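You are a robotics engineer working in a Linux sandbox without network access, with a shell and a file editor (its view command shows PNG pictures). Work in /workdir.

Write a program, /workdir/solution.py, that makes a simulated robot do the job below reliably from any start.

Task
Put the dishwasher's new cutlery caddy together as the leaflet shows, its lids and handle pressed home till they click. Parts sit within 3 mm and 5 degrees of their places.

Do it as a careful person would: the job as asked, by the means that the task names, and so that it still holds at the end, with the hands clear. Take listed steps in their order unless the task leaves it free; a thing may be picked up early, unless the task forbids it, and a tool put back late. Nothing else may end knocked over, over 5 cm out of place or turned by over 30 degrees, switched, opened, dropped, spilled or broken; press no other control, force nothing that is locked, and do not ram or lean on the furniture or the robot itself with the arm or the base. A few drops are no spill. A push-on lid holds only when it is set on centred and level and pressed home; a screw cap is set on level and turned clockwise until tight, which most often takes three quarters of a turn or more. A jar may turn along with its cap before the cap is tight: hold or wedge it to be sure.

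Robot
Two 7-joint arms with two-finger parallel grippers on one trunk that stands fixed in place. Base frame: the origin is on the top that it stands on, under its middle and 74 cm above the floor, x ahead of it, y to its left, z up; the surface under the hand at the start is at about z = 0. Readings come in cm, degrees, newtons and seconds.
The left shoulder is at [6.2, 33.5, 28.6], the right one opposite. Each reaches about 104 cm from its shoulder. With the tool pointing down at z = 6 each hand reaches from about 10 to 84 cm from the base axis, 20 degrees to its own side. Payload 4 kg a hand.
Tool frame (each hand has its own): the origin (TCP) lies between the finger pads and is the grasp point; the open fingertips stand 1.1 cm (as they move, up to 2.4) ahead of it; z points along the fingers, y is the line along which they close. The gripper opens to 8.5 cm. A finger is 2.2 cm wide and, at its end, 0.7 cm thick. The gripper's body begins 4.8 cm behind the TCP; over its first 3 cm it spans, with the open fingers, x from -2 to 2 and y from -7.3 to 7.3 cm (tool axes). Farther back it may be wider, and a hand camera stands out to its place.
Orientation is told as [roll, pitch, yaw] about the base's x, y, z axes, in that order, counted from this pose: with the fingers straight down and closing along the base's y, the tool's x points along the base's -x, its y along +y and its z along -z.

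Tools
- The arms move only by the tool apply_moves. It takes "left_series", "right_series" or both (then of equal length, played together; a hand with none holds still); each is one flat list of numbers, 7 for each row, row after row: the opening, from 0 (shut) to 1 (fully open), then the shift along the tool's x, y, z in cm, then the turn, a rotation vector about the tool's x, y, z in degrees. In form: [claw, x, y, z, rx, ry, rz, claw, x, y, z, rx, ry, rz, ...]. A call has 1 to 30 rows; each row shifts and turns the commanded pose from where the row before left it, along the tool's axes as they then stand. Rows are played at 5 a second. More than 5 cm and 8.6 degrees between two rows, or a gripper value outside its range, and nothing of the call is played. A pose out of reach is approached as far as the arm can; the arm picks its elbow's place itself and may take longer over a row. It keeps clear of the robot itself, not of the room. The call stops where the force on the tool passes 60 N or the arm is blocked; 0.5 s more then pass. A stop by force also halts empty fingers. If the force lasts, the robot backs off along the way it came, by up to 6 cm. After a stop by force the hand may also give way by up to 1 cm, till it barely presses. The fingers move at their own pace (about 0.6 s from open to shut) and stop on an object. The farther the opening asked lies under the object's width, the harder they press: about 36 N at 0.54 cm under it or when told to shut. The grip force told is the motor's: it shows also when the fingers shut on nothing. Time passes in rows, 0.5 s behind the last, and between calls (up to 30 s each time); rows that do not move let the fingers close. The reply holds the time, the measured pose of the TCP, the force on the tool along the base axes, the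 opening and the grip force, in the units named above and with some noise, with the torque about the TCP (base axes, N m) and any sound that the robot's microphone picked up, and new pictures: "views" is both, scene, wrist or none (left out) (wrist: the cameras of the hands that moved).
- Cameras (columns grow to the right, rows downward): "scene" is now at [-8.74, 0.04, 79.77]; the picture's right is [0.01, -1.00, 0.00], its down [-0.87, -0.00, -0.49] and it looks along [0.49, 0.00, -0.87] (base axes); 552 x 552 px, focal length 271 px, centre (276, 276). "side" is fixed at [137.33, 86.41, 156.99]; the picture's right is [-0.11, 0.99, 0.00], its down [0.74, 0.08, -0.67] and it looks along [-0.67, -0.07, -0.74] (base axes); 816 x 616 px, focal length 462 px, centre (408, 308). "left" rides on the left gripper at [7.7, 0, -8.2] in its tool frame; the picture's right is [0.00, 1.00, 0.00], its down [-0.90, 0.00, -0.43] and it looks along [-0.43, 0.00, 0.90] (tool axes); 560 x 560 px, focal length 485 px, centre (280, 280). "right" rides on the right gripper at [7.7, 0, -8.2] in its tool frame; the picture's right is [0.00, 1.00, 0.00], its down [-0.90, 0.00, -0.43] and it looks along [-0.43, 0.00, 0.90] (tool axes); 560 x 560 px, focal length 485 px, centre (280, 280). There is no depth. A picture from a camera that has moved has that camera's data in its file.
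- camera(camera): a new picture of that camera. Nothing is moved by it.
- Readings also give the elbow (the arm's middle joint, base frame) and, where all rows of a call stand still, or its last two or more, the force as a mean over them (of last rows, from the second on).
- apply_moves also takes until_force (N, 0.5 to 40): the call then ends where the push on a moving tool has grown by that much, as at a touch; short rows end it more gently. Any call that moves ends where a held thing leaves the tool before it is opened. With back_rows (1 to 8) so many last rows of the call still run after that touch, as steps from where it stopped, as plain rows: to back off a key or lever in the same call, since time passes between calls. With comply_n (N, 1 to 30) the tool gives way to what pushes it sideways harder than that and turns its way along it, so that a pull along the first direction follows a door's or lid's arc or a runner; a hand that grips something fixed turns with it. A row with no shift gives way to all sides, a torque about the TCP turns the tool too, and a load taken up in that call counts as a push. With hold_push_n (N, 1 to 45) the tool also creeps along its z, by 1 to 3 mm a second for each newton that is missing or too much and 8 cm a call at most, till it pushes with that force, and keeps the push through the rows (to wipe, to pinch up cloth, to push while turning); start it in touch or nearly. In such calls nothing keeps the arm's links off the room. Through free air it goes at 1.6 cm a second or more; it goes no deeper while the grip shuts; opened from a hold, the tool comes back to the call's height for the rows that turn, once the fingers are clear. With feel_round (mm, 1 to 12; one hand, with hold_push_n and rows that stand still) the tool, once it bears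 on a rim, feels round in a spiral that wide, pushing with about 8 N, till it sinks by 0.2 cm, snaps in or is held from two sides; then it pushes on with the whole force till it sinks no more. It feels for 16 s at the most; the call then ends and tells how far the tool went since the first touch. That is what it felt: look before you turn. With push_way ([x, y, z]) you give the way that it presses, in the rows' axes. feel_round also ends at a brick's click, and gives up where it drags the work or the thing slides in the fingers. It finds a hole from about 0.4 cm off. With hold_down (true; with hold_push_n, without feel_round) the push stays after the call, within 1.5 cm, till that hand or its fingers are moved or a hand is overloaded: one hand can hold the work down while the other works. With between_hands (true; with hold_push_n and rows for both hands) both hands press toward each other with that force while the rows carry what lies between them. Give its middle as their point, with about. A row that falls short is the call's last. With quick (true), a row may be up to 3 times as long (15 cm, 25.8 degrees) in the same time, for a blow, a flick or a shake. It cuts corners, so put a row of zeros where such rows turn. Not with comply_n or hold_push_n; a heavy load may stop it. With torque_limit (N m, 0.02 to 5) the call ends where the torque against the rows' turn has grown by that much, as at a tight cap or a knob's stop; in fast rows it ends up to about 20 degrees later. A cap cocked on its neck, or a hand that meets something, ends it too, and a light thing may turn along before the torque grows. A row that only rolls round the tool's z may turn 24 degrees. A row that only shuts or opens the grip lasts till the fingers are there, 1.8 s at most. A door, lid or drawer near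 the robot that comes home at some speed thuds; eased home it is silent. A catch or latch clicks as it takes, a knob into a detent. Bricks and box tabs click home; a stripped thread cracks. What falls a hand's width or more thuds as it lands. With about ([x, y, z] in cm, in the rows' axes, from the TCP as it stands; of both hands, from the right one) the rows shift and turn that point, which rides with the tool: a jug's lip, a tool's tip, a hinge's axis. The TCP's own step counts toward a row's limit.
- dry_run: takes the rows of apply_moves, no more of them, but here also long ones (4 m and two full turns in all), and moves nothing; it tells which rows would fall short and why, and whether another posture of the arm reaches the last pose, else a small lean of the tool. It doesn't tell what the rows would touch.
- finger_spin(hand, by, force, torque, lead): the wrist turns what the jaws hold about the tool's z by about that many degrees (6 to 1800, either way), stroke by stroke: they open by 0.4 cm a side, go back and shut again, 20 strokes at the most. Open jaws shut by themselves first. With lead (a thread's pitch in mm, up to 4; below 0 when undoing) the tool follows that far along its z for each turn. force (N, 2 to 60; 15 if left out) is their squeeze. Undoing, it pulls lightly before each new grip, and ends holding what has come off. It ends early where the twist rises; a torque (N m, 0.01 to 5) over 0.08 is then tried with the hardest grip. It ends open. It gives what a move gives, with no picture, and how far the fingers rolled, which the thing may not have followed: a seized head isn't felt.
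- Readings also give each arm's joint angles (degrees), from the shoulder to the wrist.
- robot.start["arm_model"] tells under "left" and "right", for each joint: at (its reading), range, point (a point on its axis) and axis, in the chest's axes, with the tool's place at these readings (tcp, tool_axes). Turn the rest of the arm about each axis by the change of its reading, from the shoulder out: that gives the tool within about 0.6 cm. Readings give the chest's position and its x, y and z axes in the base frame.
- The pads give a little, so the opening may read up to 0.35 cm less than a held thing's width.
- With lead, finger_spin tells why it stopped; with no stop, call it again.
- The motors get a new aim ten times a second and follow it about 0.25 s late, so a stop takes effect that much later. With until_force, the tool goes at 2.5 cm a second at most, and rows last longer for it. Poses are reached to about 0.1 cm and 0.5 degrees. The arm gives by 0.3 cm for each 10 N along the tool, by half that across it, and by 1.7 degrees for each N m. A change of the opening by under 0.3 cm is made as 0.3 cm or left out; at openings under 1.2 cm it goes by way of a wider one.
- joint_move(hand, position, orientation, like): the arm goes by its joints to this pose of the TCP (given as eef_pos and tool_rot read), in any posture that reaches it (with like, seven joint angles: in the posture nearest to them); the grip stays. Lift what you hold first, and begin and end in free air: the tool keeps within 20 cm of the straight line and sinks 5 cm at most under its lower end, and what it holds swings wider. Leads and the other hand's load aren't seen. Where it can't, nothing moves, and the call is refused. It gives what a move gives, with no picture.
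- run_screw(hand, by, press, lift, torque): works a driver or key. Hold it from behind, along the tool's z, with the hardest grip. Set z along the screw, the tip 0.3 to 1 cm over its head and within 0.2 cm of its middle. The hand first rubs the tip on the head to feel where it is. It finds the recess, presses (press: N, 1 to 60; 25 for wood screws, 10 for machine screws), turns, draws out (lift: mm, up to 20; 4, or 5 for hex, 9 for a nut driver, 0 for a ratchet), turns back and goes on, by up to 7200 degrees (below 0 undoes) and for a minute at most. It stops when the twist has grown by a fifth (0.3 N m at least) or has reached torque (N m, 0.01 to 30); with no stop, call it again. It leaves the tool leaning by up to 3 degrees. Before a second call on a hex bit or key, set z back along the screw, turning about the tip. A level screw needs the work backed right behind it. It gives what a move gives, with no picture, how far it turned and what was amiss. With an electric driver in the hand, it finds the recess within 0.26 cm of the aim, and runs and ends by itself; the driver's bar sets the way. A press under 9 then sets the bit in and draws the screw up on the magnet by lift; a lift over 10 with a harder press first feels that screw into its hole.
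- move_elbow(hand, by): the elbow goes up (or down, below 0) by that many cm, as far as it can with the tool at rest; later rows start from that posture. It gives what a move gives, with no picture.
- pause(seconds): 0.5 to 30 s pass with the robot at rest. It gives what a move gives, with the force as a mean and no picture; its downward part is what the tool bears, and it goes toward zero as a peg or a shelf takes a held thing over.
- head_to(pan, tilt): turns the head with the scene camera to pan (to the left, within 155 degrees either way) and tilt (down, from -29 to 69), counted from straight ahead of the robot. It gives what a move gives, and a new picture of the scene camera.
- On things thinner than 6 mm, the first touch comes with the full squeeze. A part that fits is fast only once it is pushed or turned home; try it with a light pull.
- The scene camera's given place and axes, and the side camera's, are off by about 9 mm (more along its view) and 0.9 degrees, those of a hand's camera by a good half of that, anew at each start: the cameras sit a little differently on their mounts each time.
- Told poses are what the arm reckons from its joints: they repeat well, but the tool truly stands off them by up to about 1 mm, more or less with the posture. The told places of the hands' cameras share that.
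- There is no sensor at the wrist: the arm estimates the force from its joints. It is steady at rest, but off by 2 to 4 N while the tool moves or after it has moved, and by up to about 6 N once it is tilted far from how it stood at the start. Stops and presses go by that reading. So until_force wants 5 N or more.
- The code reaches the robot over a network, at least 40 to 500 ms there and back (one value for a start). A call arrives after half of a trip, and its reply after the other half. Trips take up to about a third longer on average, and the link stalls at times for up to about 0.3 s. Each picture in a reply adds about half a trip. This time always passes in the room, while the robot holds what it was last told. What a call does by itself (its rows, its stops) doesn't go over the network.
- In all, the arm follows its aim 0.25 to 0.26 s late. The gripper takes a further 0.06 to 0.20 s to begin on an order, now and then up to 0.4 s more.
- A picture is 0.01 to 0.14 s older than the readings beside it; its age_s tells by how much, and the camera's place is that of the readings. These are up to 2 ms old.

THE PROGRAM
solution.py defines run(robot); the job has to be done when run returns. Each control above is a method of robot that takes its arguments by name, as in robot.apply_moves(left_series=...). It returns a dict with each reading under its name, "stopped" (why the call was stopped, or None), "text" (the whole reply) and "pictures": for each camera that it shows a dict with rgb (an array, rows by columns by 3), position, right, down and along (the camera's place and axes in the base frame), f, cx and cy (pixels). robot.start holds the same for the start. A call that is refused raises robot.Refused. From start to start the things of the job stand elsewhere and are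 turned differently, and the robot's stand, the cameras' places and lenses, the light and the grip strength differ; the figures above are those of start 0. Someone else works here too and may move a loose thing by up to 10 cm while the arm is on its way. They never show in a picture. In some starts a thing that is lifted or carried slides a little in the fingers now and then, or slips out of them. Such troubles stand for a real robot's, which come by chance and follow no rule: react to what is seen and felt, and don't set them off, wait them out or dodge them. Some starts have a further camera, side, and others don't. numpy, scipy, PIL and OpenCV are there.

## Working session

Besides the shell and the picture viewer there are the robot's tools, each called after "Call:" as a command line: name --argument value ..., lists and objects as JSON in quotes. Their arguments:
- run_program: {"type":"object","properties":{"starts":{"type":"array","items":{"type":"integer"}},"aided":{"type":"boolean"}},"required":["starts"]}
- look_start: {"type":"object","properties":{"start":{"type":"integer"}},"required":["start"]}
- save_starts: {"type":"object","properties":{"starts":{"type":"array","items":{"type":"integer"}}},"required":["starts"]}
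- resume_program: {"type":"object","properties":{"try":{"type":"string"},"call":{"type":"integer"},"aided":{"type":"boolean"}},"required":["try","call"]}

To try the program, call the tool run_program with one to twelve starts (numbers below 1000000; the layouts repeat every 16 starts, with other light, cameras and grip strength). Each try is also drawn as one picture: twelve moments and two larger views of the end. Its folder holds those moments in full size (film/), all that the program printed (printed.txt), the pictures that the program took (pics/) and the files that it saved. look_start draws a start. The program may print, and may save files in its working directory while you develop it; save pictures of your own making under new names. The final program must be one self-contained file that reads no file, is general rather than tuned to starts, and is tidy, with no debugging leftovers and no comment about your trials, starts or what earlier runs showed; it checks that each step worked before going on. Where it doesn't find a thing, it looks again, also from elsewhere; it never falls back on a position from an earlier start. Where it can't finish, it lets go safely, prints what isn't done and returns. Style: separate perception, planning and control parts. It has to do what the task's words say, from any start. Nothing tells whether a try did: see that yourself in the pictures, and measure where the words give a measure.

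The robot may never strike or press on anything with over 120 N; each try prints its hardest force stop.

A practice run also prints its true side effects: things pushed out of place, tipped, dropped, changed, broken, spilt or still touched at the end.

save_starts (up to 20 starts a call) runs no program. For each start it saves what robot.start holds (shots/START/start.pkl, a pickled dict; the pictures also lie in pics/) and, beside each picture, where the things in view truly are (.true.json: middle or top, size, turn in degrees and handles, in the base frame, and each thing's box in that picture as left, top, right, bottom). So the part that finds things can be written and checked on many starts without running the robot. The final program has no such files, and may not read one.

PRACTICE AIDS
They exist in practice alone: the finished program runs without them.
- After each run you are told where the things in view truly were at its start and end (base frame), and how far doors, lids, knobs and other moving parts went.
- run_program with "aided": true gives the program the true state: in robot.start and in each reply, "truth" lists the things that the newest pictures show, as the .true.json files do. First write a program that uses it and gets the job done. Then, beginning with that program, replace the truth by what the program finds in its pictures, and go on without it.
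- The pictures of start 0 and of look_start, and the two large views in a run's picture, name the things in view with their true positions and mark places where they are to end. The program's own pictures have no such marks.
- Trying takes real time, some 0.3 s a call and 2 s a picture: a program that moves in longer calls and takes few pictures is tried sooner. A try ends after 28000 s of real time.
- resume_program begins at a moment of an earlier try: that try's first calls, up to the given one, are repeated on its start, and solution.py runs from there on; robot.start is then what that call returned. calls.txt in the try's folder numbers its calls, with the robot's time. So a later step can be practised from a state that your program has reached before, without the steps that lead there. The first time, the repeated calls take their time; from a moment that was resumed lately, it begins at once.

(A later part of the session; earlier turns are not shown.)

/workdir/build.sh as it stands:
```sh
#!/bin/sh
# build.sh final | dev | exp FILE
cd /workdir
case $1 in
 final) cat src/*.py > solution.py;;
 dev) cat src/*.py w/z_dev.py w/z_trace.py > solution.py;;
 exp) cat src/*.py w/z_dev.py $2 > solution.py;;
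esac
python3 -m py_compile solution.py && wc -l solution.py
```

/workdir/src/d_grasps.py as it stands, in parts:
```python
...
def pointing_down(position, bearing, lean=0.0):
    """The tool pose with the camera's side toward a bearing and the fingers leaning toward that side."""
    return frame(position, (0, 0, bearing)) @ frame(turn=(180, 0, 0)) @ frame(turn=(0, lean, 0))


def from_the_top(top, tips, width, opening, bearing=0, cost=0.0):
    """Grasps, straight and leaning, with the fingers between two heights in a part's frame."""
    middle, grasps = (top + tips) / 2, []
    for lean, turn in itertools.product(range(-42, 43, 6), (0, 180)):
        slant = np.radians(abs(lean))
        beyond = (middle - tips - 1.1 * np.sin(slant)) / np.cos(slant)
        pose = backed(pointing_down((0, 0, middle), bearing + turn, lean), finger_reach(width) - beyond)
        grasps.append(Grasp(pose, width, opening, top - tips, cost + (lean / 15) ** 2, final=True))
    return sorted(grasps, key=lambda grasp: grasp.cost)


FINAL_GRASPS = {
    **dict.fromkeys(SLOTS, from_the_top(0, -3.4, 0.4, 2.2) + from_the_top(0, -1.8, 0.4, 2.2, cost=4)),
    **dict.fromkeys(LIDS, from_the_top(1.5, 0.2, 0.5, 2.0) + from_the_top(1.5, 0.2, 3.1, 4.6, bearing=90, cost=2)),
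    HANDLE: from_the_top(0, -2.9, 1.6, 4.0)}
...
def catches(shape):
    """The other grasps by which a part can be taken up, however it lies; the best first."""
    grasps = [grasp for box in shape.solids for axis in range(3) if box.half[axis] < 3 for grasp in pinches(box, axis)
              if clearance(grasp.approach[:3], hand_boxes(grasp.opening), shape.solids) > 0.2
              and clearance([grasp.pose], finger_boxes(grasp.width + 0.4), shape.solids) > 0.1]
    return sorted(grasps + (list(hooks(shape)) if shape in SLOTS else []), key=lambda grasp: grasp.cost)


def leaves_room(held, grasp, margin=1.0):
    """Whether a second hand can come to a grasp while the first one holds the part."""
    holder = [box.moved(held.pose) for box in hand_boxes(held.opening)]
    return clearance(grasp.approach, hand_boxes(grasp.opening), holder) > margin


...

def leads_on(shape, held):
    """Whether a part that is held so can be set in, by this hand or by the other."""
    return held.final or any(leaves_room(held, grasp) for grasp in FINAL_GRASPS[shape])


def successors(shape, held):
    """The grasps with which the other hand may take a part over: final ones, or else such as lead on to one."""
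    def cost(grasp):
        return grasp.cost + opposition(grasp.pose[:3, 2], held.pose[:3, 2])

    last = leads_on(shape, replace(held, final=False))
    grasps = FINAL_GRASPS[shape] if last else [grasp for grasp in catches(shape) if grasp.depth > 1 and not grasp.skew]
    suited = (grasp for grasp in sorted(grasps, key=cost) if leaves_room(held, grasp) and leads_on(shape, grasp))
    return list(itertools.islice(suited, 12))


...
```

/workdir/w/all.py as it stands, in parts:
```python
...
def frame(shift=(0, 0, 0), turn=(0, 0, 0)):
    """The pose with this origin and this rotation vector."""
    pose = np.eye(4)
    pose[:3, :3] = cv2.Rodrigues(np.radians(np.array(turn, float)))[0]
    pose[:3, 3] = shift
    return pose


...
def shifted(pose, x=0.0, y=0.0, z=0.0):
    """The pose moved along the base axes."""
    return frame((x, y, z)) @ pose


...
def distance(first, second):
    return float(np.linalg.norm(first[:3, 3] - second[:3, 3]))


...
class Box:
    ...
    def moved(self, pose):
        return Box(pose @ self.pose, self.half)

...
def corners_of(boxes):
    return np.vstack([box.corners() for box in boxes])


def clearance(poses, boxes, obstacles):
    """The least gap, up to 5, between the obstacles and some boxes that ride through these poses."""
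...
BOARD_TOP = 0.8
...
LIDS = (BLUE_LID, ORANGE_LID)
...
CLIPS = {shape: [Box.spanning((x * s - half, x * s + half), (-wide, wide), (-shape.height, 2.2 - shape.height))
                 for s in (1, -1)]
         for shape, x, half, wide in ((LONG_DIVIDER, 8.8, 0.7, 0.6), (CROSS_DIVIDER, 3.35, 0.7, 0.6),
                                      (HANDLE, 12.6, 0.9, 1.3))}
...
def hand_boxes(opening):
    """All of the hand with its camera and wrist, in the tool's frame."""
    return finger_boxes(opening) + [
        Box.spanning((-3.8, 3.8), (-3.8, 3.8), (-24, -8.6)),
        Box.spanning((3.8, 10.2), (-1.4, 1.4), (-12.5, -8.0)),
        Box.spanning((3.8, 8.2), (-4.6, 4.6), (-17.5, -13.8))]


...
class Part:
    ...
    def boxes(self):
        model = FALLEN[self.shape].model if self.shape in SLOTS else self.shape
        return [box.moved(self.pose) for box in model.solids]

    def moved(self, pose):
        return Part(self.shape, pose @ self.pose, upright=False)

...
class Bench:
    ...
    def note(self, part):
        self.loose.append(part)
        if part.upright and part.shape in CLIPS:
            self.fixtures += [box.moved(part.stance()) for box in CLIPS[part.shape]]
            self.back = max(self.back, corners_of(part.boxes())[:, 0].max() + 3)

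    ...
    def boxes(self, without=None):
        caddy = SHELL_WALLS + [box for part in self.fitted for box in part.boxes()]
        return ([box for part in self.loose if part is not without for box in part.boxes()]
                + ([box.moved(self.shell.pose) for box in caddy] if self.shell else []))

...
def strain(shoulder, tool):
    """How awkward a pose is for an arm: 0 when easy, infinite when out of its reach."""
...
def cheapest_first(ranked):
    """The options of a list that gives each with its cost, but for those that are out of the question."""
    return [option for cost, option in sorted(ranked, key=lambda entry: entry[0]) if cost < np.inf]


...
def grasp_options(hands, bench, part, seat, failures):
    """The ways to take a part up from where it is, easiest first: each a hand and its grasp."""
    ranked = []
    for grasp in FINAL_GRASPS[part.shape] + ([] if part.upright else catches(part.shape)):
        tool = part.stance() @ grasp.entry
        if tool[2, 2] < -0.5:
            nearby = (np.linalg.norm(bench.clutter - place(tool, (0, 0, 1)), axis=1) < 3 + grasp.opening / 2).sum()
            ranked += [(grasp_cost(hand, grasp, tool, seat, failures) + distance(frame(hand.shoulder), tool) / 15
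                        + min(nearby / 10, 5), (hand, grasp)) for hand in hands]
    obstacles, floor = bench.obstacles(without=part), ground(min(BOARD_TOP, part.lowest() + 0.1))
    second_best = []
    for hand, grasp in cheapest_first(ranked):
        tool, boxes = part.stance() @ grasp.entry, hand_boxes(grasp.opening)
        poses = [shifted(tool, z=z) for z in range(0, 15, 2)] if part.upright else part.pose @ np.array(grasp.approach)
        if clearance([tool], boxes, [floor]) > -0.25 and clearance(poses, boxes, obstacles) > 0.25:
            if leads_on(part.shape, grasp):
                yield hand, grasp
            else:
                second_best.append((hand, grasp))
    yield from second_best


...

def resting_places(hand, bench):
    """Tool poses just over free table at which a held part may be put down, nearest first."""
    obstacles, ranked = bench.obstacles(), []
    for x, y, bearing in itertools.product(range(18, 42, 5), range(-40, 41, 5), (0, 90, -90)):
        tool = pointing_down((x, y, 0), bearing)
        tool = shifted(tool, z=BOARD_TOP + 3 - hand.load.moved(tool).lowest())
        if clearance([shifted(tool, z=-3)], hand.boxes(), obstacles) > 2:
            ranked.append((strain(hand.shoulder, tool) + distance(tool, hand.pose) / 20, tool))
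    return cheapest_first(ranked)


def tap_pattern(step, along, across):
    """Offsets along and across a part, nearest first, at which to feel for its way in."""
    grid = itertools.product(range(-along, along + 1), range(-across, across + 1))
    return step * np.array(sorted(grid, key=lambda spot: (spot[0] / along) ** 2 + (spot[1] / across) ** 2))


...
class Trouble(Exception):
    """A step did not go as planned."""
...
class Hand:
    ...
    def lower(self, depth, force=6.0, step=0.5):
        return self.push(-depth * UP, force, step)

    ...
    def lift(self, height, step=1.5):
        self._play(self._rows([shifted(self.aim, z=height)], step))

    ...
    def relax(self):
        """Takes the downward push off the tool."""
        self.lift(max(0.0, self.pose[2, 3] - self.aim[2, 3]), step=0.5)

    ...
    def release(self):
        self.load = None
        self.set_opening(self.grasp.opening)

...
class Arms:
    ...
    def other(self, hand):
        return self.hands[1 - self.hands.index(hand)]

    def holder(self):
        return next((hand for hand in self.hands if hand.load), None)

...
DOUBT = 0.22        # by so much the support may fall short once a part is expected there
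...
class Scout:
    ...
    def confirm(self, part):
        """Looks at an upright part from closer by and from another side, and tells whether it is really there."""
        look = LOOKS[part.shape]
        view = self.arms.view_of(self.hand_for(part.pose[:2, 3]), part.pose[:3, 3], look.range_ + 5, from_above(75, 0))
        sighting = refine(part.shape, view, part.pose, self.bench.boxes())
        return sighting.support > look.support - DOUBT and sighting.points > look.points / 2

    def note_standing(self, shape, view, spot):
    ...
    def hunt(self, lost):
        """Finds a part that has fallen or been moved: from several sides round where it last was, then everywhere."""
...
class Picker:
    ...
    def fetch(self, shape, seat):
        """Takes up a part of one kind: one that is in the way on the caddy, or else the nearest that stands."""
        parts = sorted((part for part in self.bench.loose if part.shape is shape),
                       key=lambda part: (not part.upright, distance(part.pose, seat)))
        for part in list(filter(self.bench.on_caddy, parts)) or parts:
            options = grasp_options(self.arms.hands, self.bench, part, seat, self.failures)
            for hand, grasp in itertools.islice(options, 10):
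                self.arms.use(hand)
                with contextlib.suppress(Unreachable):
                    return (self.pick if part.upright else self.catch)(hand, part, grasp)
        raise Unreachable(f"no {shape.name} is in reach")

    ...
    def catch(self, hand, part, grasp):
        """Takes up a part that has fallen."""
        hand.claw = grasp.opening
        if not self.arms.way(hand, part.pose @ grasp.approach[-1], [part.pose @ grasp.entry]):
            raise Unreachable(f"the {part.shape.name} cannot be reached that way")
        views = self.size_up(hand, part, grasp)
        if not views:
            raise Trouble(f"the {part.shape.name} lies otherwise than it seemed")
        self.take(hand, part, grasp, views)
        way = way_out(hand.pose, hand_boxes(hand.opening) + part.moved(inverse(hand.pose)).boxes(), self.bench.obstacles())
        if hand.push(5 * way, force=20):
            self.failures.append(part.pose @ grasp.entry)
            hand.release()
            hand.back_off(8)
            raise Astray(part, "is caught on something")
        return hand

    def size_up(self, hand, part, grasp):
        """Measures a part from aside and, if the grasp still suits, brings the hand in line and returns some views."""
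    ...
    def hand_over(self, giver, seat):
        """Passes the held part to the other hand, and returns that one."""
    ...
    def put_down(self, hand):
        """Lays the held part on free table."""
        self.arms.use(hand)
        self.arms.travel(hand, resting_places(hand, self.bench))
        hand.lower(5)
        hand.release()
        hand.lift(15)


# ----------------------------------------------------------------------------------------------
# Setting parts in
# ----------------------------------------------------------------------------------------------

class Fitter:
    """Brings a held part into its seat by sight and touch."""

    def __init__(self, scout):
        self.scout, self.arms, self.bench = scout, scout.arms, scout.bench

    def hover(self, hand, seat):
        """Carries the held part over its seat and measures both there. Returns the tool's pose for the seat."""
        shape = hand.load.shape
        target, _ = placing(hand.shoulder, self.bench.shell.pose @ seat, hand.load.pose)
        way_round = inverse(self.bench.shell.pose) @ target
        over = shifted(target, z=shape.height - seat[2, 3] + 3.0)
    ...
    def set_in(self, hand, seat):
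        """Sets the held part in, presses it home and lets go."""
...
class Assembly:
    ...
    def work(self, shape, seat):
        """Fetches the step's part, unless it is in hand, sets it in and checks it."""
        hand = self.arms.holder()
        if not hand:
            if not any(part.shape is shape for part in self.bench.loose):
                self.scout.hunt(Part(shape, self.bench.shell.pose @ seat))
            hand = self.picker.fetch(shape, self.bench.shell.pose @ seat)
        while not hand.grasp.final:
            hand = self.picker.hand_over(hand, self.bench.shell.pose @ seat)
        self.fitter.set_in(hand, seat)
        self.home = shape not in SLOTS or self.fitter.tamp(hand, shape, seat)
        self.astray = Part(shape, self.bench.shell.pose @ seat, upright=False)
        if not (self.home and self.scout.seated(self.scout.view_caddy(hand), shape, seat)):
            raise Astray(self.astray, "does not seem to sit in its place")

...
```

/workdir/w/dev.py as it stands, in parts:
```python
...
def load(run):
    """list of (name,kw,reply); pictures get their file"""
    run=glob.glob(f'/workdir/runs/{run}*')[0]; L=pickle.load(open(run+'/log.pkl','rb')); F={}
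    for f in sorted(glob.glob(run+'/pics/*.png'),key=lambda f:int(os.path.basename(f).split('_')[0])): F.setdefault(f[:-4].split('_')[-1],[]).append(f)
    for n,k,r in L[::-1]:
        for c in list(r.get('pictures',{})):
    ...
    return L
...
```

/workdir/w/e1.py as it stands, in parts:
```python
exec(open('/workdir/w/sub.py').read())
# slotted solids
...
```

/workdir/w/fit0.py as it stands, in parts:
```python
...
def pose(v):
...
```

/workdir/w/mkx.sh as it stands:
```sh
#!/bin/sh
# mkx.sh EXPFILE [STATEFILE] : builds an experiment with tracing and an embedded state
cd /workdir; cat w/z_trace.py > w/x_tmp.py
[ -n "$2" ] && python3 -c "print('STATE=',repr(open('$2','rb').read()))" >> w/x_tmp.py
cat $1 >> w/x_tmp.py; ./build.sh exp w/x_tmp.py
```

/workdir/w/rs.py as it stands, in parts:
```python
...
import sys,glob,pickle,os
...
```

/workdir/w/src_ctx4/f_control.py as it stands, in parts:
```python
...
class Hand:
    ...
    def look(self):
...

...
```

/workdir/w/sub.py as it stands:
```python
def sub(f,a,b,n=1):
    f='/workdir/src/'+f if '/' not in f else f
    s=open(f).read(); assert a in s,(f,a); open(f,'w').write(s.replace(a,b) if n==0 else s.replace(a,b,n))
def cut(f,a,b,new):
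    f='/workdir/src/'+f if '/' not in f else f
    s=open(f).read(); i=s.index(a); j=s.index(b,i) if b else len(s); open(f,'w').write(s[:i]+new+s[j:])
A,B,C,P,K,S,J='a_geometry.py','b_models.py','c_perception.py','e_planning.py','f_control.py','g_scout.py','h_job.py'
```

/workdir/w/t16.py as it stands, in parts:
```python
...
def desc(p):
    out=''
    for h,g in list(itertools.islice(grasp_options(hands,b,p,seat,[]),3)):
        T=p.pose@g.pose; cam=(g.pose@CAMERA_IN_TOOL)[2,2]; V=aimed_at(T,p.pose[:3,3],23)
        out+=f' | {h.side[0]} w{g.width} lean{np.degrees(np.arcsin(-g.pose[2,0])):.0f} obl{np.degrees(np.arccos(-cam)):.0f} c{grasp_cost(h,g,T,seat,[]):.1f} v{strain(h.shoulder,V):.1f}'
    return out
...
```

```bash
cd /workdir && export OMP_NUM_THREADS=1; sed 's/range(-42, 43, 6)/range(-30, 31, 6)/' -i src/d_grasps.py; cat > /tmp/e.py <<'EOF'
exec(open('/workdir/w/sub.py').read())
D='d_grasps.py'
sub(D,'''def leads_on(shape, held):
    """Whether a part that is held so can be set in, by this hand or by the other."""
    return held.final or any(''','''def sets_down(shape, held):
    """Whether a part that is held so can be stood on the table, to be taken up anew."""
    lowest = corners_of([box.moved(held.pose) for box in hand_boxes(held.width)])[:, 2].min()
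    return shape in LIDS and held.pose[2, 2] < -0.55 and lowest > -shape.height - 0.1


def leads_on(shape, held):
    """Whether a part that is held so can be set in, be it from the table or by the other hand."""
    return held.final or sets_down(shape, held) or any(''')
sub(D,'''    last = leads_on(shape, replace(held, final=False))
''','''    last = any(leaves_room(held, grasp) for grasp in FINAL_GRASPS[shape])
''')
sub(P,"([] if part.upright else catches(part.shape))","([] if part.upright and part.shape in CLIPS else catches(part.shape))")
sub(P,'''        poses = [shifted(tool, z=z) for z in range(0, 15, 2)] if part.upright else part.pose @ np.array(grasp.approach)
''','''        straight_down = part.upright and grasp.final
        poses = [shifted(tool, z=z) for z in range(0, 15, 2)] if straight_down else part.pose @ np.array(grasp.approach)
''')
cut(P,'def resting_places(','def tap_pattern(','''def resting_places(hand, bench):
    """Tool poses just over free table at which a held part may be put down, a lid upright; the handiest first."""
    obstacles, ranked = bench.obstacles(), []
    for x, y, bearing in itertools.product(range(-14, 9, 4), range(-32, 33, 4), range(0, 360, 45)):
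        spot = (*bench.shell.pose[:2, 3] + (x, y), 0)
        upright = sets_down(hand.load.shape, hand.grasp)
        tool = frame(spot, (0, 0, bearing)) @ hand.grasp.pose if upright else pointing_down(spot, bearing)
        tool = shifted(tool, z=BOARD_TOP + 3 - hand.load.moved(tool).lowest())
        cost = strain(hand.shoulder, tool) + strain(hand.shoulder, pointing_down((*spot[:2], 3), 0))
        if cost < np.inf and clearance([shifted(tool, z=-3)], hand.boxes(), obstacles) > 1:
            room = clearance([shifted(tool, z=-3)], hand.load.boxes(), obstacles)
            ranked.append((cost + distance(tool, hand.pose) / 20 - room, tool))
    return cheapest_first(ranked)


''')
sub(J,"(self.pick if part.upright else self.catch)","(self.pick if part.upright and grasp.final else self.catch)")
sub(J,'''        """Takes up a part that has fallen."""
''','''        """Takes up a part that has fallen or that stands in a tight spot."""
''')
sub(J,'''        views = self.size_up(hand, part, grasp)
        if not views:
            raise Trouble(f"the {part.shape.name} lies''','''        part.upright = False
        views = self.size_up(hand, part, grasp)
        if not views:
            raise Trouble(f"the {part.shape.name} lies''')
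sub(J,'''        hand.lower(5)
        hand.release()
        hand.lift(15)
''','''        hand.lower(5)
        part = hand.load.moved(hand.pose)
        hand.relax()
        hand.release()
        self.bench.note(replace(part, upright=sets_down(part.shape, hand.grasp)))
        hand.lift(15)

    def ready(self, shape, seat):
        """Gets a part of one kind into a grasp with which it can be set in, and returns the hand."""
        hand = self.arms.holder() or self.fetch(shape, seat)
        for _ in range(4):
            if hand.grasp.final:
                return hand
            if sets_down(shape, hand.grasp):
                self.put_down(hand)
                hand = self.fetch(shape, seat)
            else:
                hand = self.hand_over(hand, seat)
        raise Trouble(f"the {shape.name} is still held awkwardly")
''')
cut(J,'''        hand = self.arms.holder()
        if not hand:
            if not any(part.shape''','''        self.fitter.set_in(hand, seat)''','''        if not (self.arms.holder() or any(part.shape is shape for part in self.bench.loose)):
            self.scout.hunt(Part(shape, self.bench.shell.pose @ seat))
        hand = self.picker.ready(shape, self.bench.shell.pose @ seat)
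''')
sub(S,'''        return sighting.support > look.support - DOUBT and sighting.points > look.points / 2
''','''        return (sighting.support > look.support - DOUBT / 2 and sighting.points > look.points / 2
                and distance(sighting.pose, part.pose) < 1.5)
''')
EOF
python3 /tmp/e.py; sed -i 's/out+=f. | {h.side\[0\]} w{g.width} /out+=f'"'"' | {h.side[0]} {"F" if g.final else "c"} w{g.width:.1f} d{g.depth:.1f} sk{g.skew} /; s/ obl{np.degrees(np.arccos(-cam)):.0f}//; s/ v{strain(h.shoulder,V):.1f}//' w/t16.py; time python3 w/t16.py; grep -h "confirm\|refine" runs/0[23]*/trace.txt | grep -c .
```

```text
16.8 42.6 98  | l c w0.5 d0.7 sk0 lean45 c9.6 | l c w5.8 d0.7 sk0 lean45 c10.0 | l c w0.5 d0.7 sk0 lean45 c10.1
17.1 30.7 -5  | r F w3.1 d1.3 sk0.0 lean6 c2.2 | r F w3.1 d1.3 sk0.0 lean12 c2.7 | r F w3.1 d1.3 sk0.0 lean18 c3.5
15.8 41.8 -148  | l c w0.5 d0.7 sk0 lean45 c9.7 | l c w0.5 d0.7 sk0 lean45 c10.2 | l c w5.7 d0.7 sk0 lean45 c10.0
20.1 36.4 6  | r F w0.5 d1.3 sk0.0 lean-12 c0.7 | r F w0.5 d1.3 sk0.0 lean-6 c0.7 | r F w0.5 d1.3 sk0.0 lean-18 c1.5
18.6 38 82  | l c w5.8 d1.4 sk0 lean45 c9.4 | l c w0.5 d0.7 sk0 lean45 c9.9 | l c w0.5 d0.7 sk0 lean45 c10.3
17.5 30.4 17  | r F w3.1 d1.3 sk0.0 lean6 c2.3 | r F w3.1 d1.3 sk0.0 lean12 c3.4 | r F w0.5 d1.3 sk0.0 lean24 c6.1
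19.1 37.7 -80  | l F w0.5 d1.3 sk0.0 lean24 c3.1 | l F w0.5 d1.3 sk0.0 lean30 c4.0 | r F w3.1 d1.3 sk0.0 lean-12 c2.7
18.2 30 -107  | r F w0.5 d1.3 sk0.0 lean6 c0.3 | r F w0.5 d1.3 sk0.0 lean12 c0.7 | r F w0.5 d1.3 sk0.0 lean18 c1.5
12.9 -22 -22  | r F w0.5 d1.3 sk0.0 lean24 c3.2 | r F w0.5 d1.3 sk0.0 lean30 c4.1 | l F w0.5 d1.3 sk0.0 lean6 c2.2
16.8 41.8 121  | l F w0.5 d1.3 sk0.0 lean30 c4.9 | l c w0.5 d0.7 sk0 lean45 c9.6 | l c w5.8 d0.7 sk0 lean45 c10.0
0  | l c w5.8 d1.4 sk0 lean45 c9.5 | l c w0.5 d0.7 sk0 lean45 c9.9 | l c w0.5 d0.7 sk0 lean45 c10.3
20  | l c w0.5 d0.7 sk0 lean45 c9.7 | l c w0.5 d0.7 sk0 lean45 c10.1 | l c w5.8 d0.7 sk0 lean45 c10.0
40  | l c w0.5 d0.7 sk0 lean45 c9.6 | l c w0.5 d0.7 sk0 lean45 c10.1 | l c w5.8 d0.7 sk0 lean45 c11.1
60  | l c w0.5 d0.7 sk0 lean45 c9.6 | r F w3.1 d1.3 sk0.0 lean30 c6.2 | l c w0.5 d0.7 sk0 lean45 c10.1
80  | l c w0.5 d0.7 sk0 lean45 c9.6 | l c w0.5 d0.7 sk0 lean45 c10.1 | l c w5.7 d0.7 sk0 lean45 c10.5
100  | l c w0.5 d0.7 sk0 lean45 c9.7 | l c w0.5 d0.7 sk0 lean45 c10.2 | l c w5.7 d0.7 sk0 lean45 c10.1
120  | l c w0.5 d0.7 sk0 lean45 c10.0 | l c w0.5 d0.7 sk0 lean45 c10.4 | l c w5.7 d0.7 sk0 lean45 c10.0
140  | r c w0.5 d0.7 sk0 lean-45 c9.6 | r c w0.5 d0.7 sk0 lean45 c9.7 | r c w0.5 d0.7 sk0 lean-45 c10.2
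160  | r F w0.5 d1.3 sk0.0 lean24 c6.5 | l c w0.5 d0.7 sk0 lean45 c10.5 | r F w0.5 d1.3 sk0.0 lean30 c7.1
1734
real	0m6.401s
user	0m6.054s
sys	0m0.300s
```

```bash
cd /workdir; python3 w/rs.py 034_start34:203:1:w
```

```text
2244 solution.py
resume 034_start34 call 203
```

Call:
resume_program --try "034_start34" --call 203 --aided true

```text
start 34: the program ran to its end; ended at 525 s after 53 calls; force stops 0; side effects: none; picture: runs/035_start34/film.png
truly, at the start (base frame, cm): long divider middle [37.8, -23.0, 5.3], turned -90.0 degrees; cross divider middle [26.5, -23.8, 5.3], turned -90.0 degrees; cross divider middle [26.5, -14.3, 5.3], turned -90.0 degrees; cross divider middle [26.5, -32.8, 5.3], turned -90.0 degrees; blue grid lid middle [33.0, 30.3, 2.0], turned 113.0 degrees; blue grid lid middle [41.0, 39.5, 2.0], turned -90.0 degrees; blue grid lid middle [31.7, 43.9, 2.0], turned -12.0 degrees; orange grid lid middle [22.7, 7.5, 2.0], turned -90.0 degrees; orange grid lid middle [17.1, -7.1, 1.7], turned 143.0 degrees; caddy handle middle [45.0, -21.0, 5.9], turned -90.0 degrees; cutlery caddy shell middle [36.0, 5.0, 5.6], turned -90.0 degrees; caddy leaflet middle [60.4, 6.2, 13.3], turned -90.0 degrees; brown parts board middle [33.5, 5.0, 1.5], turned -90.0 degrees
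truly, at the end (base frame, cm): long divider middle [35.9, 5.1, 5.7], turned -90.0 degrees; cross divider middle [35.8, 11.0, 5.7], turned -90.0 degrees; cross divider middle [35.9, 5.0, 5.7], turned -90.0 degrees; cross divider middle [35.9, -0.9, 5.7], turned -90.0 degrees; blue grid lid middle [38.8, 2.1, 10.9], turned 90.0 degrees; blue grid lid middle [33.0, 8.0, 10.9], turned -90.0 degrees; blue grid lid middle [38.8, 8.0, 10.9], turned -90.0 degrees; blue grid lid middle [33.0, 2.1, 10.9], turned -90.0 degrees; orange grid lid middle [22.7, 7.5, 2.0], turned -90.0 degrees; orange grid lid middle [17.1, -7.1, 1.7], turned 143.0 degrees; caddy handle middle [45.0, -21.0, 5.9], turned -90.0 degrees; teal t-shirt middle [31.1, -51.7, 3.2], its own corners (two of the hem, then the upper outer ends) [[31.5, -59.6, 0.1], [30.7, -52.4, 0.1], [40.9, -46.8, 0.1], [23.4, -57.2, 0.1]], the middle of its top edge [33.3, -43.3, 0.5], 21% lying open
calls 53 real 144 cpu 19
```

```bash
cd /workdir && cut -c1-210 runs/035_start34/trace.txt | head -70
```

```text
== blue lid [-2.90 2.95 0.30] # 0 t 0
   -- work # 0
   >> #12 locate[study] of 486 0.81/472 mid[16.79 42.54 1.66] h8 t10 | true [16.8, 42.6, 1.6] yaw 98.0 tilt 9
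   >> #14 take left grasp[1.2 0.0 2.7] z[-0.7 0.0 -0.7] w0.5 d0.7 sk0  at[18 43 4] dir[-0.6 -0.1 -0.8]
      #15 fit[take] blue lid 0.76/749 d[0.01 0.01 0.01 -0.03 0.28 -0.17] at[16.86 42.55 1.33]
      #15 fit[take] blue lid 0.71/139 d[-0.02 0.04 -0.02 -0.00 0.01 -0.00] at[16.83 42.59 1.30]
   #17 t=455.4 centre err[0.02 -0.04] rot[0.1 -0.0 -0.2] l [18.52 42.82 5.51] rot[1.1, -35.5, -172.7] F[-1.0, 0.4, 1.2] o=2.27
   #18 t=456.8 push([-0.97 -0.16 -1.39],8) free l [17.46 42.73 4.13] rot[1.1, -35.5, -172.7] F[-0.2, 0.9, 1.4] o=2.27
   #21 t=460.8 opening(0.0) l [17.58 42.70 4.24] rot[1.1, -35.5, -172.7] F[-1.2, 1.2, 0.8] o=0.48
   >> #21 taken o=0.48 mid[16.80 42.55 1.67] h8 t10 | true [16.8, 42.5, 1.6] yaw 98.0 tilt 10
   #22 t=463.5 push([0.00 0.00 5.00],20) free l [17.61 42.67 9.25] rot[1.2, -35.5, -172.7] F[-2.2, 0.6, -2.6] o=0.48 | true [16.8, 42.5, 6.6] yaw 98.0 tilt 10 rel [0.87 0.01 2.64]
   #25 t=471.6 push([-0.00 -0.00 -5.00],6) HIT l [38.10 26.25 4.44] rot[0.1, -44.9, -90.2] F[-1.2, 3.2, 4.1] o=0.48 | true [38.1, 25.0, 2.0] yaw 180.0 tilt 1 rel [0.84 -0.00 2.61]
   #27 t=473.5 opening(2.3) l [38.09 26.22 4.43] rot[0.1, -44.9, -90.2] F[-1.8, 2.4, 3.0] o=2.27
   #28 t=476.1 lift(15.0) l [38.09 26.19 19.39] rot[0.1, -44.7, -90.2] F[-3.8, 2.8, 1.2] o=2.27
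      #31 refine blue lid 0.97/218 at[38.09 25.06 1.60] h89.8 t0.3
      #31 take left grasp[-0.2 -0.0 2.7] z[0.1 0.0 -1.0] w0.5 d1.3 sk0.0 FINAL at[38 25 4] dir[0.0 0.1 -1.0]
      #32 fit[take] blue lid 0.92/401 d[-0.01 -0.02 0.01 0.00 0.12 0.03] at[38.11 25.05 1.61]
      #32 fit[take] blue lid 0.95/187 d[-0.00 -0.01 0.00 0.00 0.00 -0.00] at[38.12 25.04 1.61]
   #34 t=489.9 push([-0.00 -0.00 -2.30],8) free l [38.16 24.73 4.26] rot[0.1, -6.2, 90.1] F[1.1, 1.3, 1.0] o=2.04
   #35 t=490.9 centre err[0.02 -0.01] rot[-0.2 -0.1 -0.2] l [38.13 24.83 4.26] rot[0.0, -6.2, 90.1] F[1.1, 0.8, 0.6] o=2.04
   #36 t=492.2 opening(0.0) l [38.13 24.83 4.26] rot[0.0, -6.2, 90.1] F[1.1, 0.8, 0.8] o=0.48
   #37 t=493.4 lift(4.0) l [38.16 24.87 8.30] rot[-0.2, -6.2, 90.0] F[0.2, 0.7, -3.4] o=0.48 | true [38.2, 25.0, 6.0] yaw 180.0 tilt 0 rel [0.12 -0.03 2.30]
      #39 held blue lid 0.89/63 d[0.00 0.01 -0.00 0.05 0.71 0.06]
      #39 fit[hover] shell 0.85/101 d[0.03 0.02 -0.03 -0.02 -0.00 -0.03] at[35.96 5.03 10.26]
   #39 t=497.8 hover l [33.28 7.85 16.67] rot[0.1, -6.1, -179.6] F[0.4, 0.7, 1.6] o=0.48 | true [33.1, 7.8, 14.4] yaw -90.0 tilt 0 rel [0.06 0.04 2.28]
      grip [0.07 0.01 2.66 10.68 0.08 179.62] [18.7, 24.4, -27.8, 107.8, 8.3, 54.9, -50.3] goal [33.29 7.97 13.22]
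   #41 t=500.8 push([-0.00 -0.00 -2.68],6) free l [33.32 7.86 14.05] rot[0.1, -6.6, -179.7] F[1.7, 3.2, 1.3] o=0.48 | true [33.1, 7.8, 11.8] yaw -90.0 tilt 0 rel [0.04 0.05 2.26]
   #42 t=501.8 centre err[0.05 -0.02] rot[-0.2 0.3 0.1] l [33.32 7.96 14.06] rot[0.2, -6.5, -179.7] F[2.3, 2.8, 1.2] o=0.48 | true [33.1, 7.9, 11.8] yaw -90.0 tilt 0 rel [0.04 0.05 2.27]
   #43 t=503.9 push([-0.00 -0.00 -1.45],6) HIT l [33.29 7.95 13.28] rot[0.2, -6.5, -179.7] F[1.7, 0.9, 1.3] o=0.48 | true [33.1, 7.9, 11.0] yaw -90.0 tilt 0 rel [0.07 0.04 2.29]
   !! 44 506.3 stopped in row 9 (left hand): the force on the tool changed by as much as was asked; the commanded pose now lies on the row's line, as far along as the tool got {'heard': 'snap'}
   #44 t=506.3 push([-0.00 -0.00 -4.00],25) HIT l [33.21 8.01 13.18] rot[0.1, -6.7, -179.7] F[0.7, 0.8, 2.1] o=0.48 | true [33.0, 8.0, 10.9] yaw -90.0 tilt 0 rel [0.06 0.00 2.29]
   #46 t=508.4 opening(2.0) l [33.38 7.98 13.14] rot[0.1, -6.7, -179.7] F[2.3, -0.2, 0.7] o=1.99
   #47 t=509.8 lift(5.0) l [33.29 7.98 18.18] rot[0.1, -6.7, -179.6] F[2.0, 0.5, -0.7] o=1.99
      #49 refine shell 0.93/355 at[35.89 5.01 10.30] h0.5 t0.0
      #49 fit[seated] blue lid 0.92/142 d[-0.04 0.02 -0.13 -0.10 -0.01 -0.09] at[32.92 7.95 10.48]
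== FINISH 8 of 11
   untwist left [7.8, 15.8, -15.5, 94.6, -21.7, 74.2, 102.1]
```

```bash
cd /workdir && ./build.sh dev
```

```text
2240 solution.py
```

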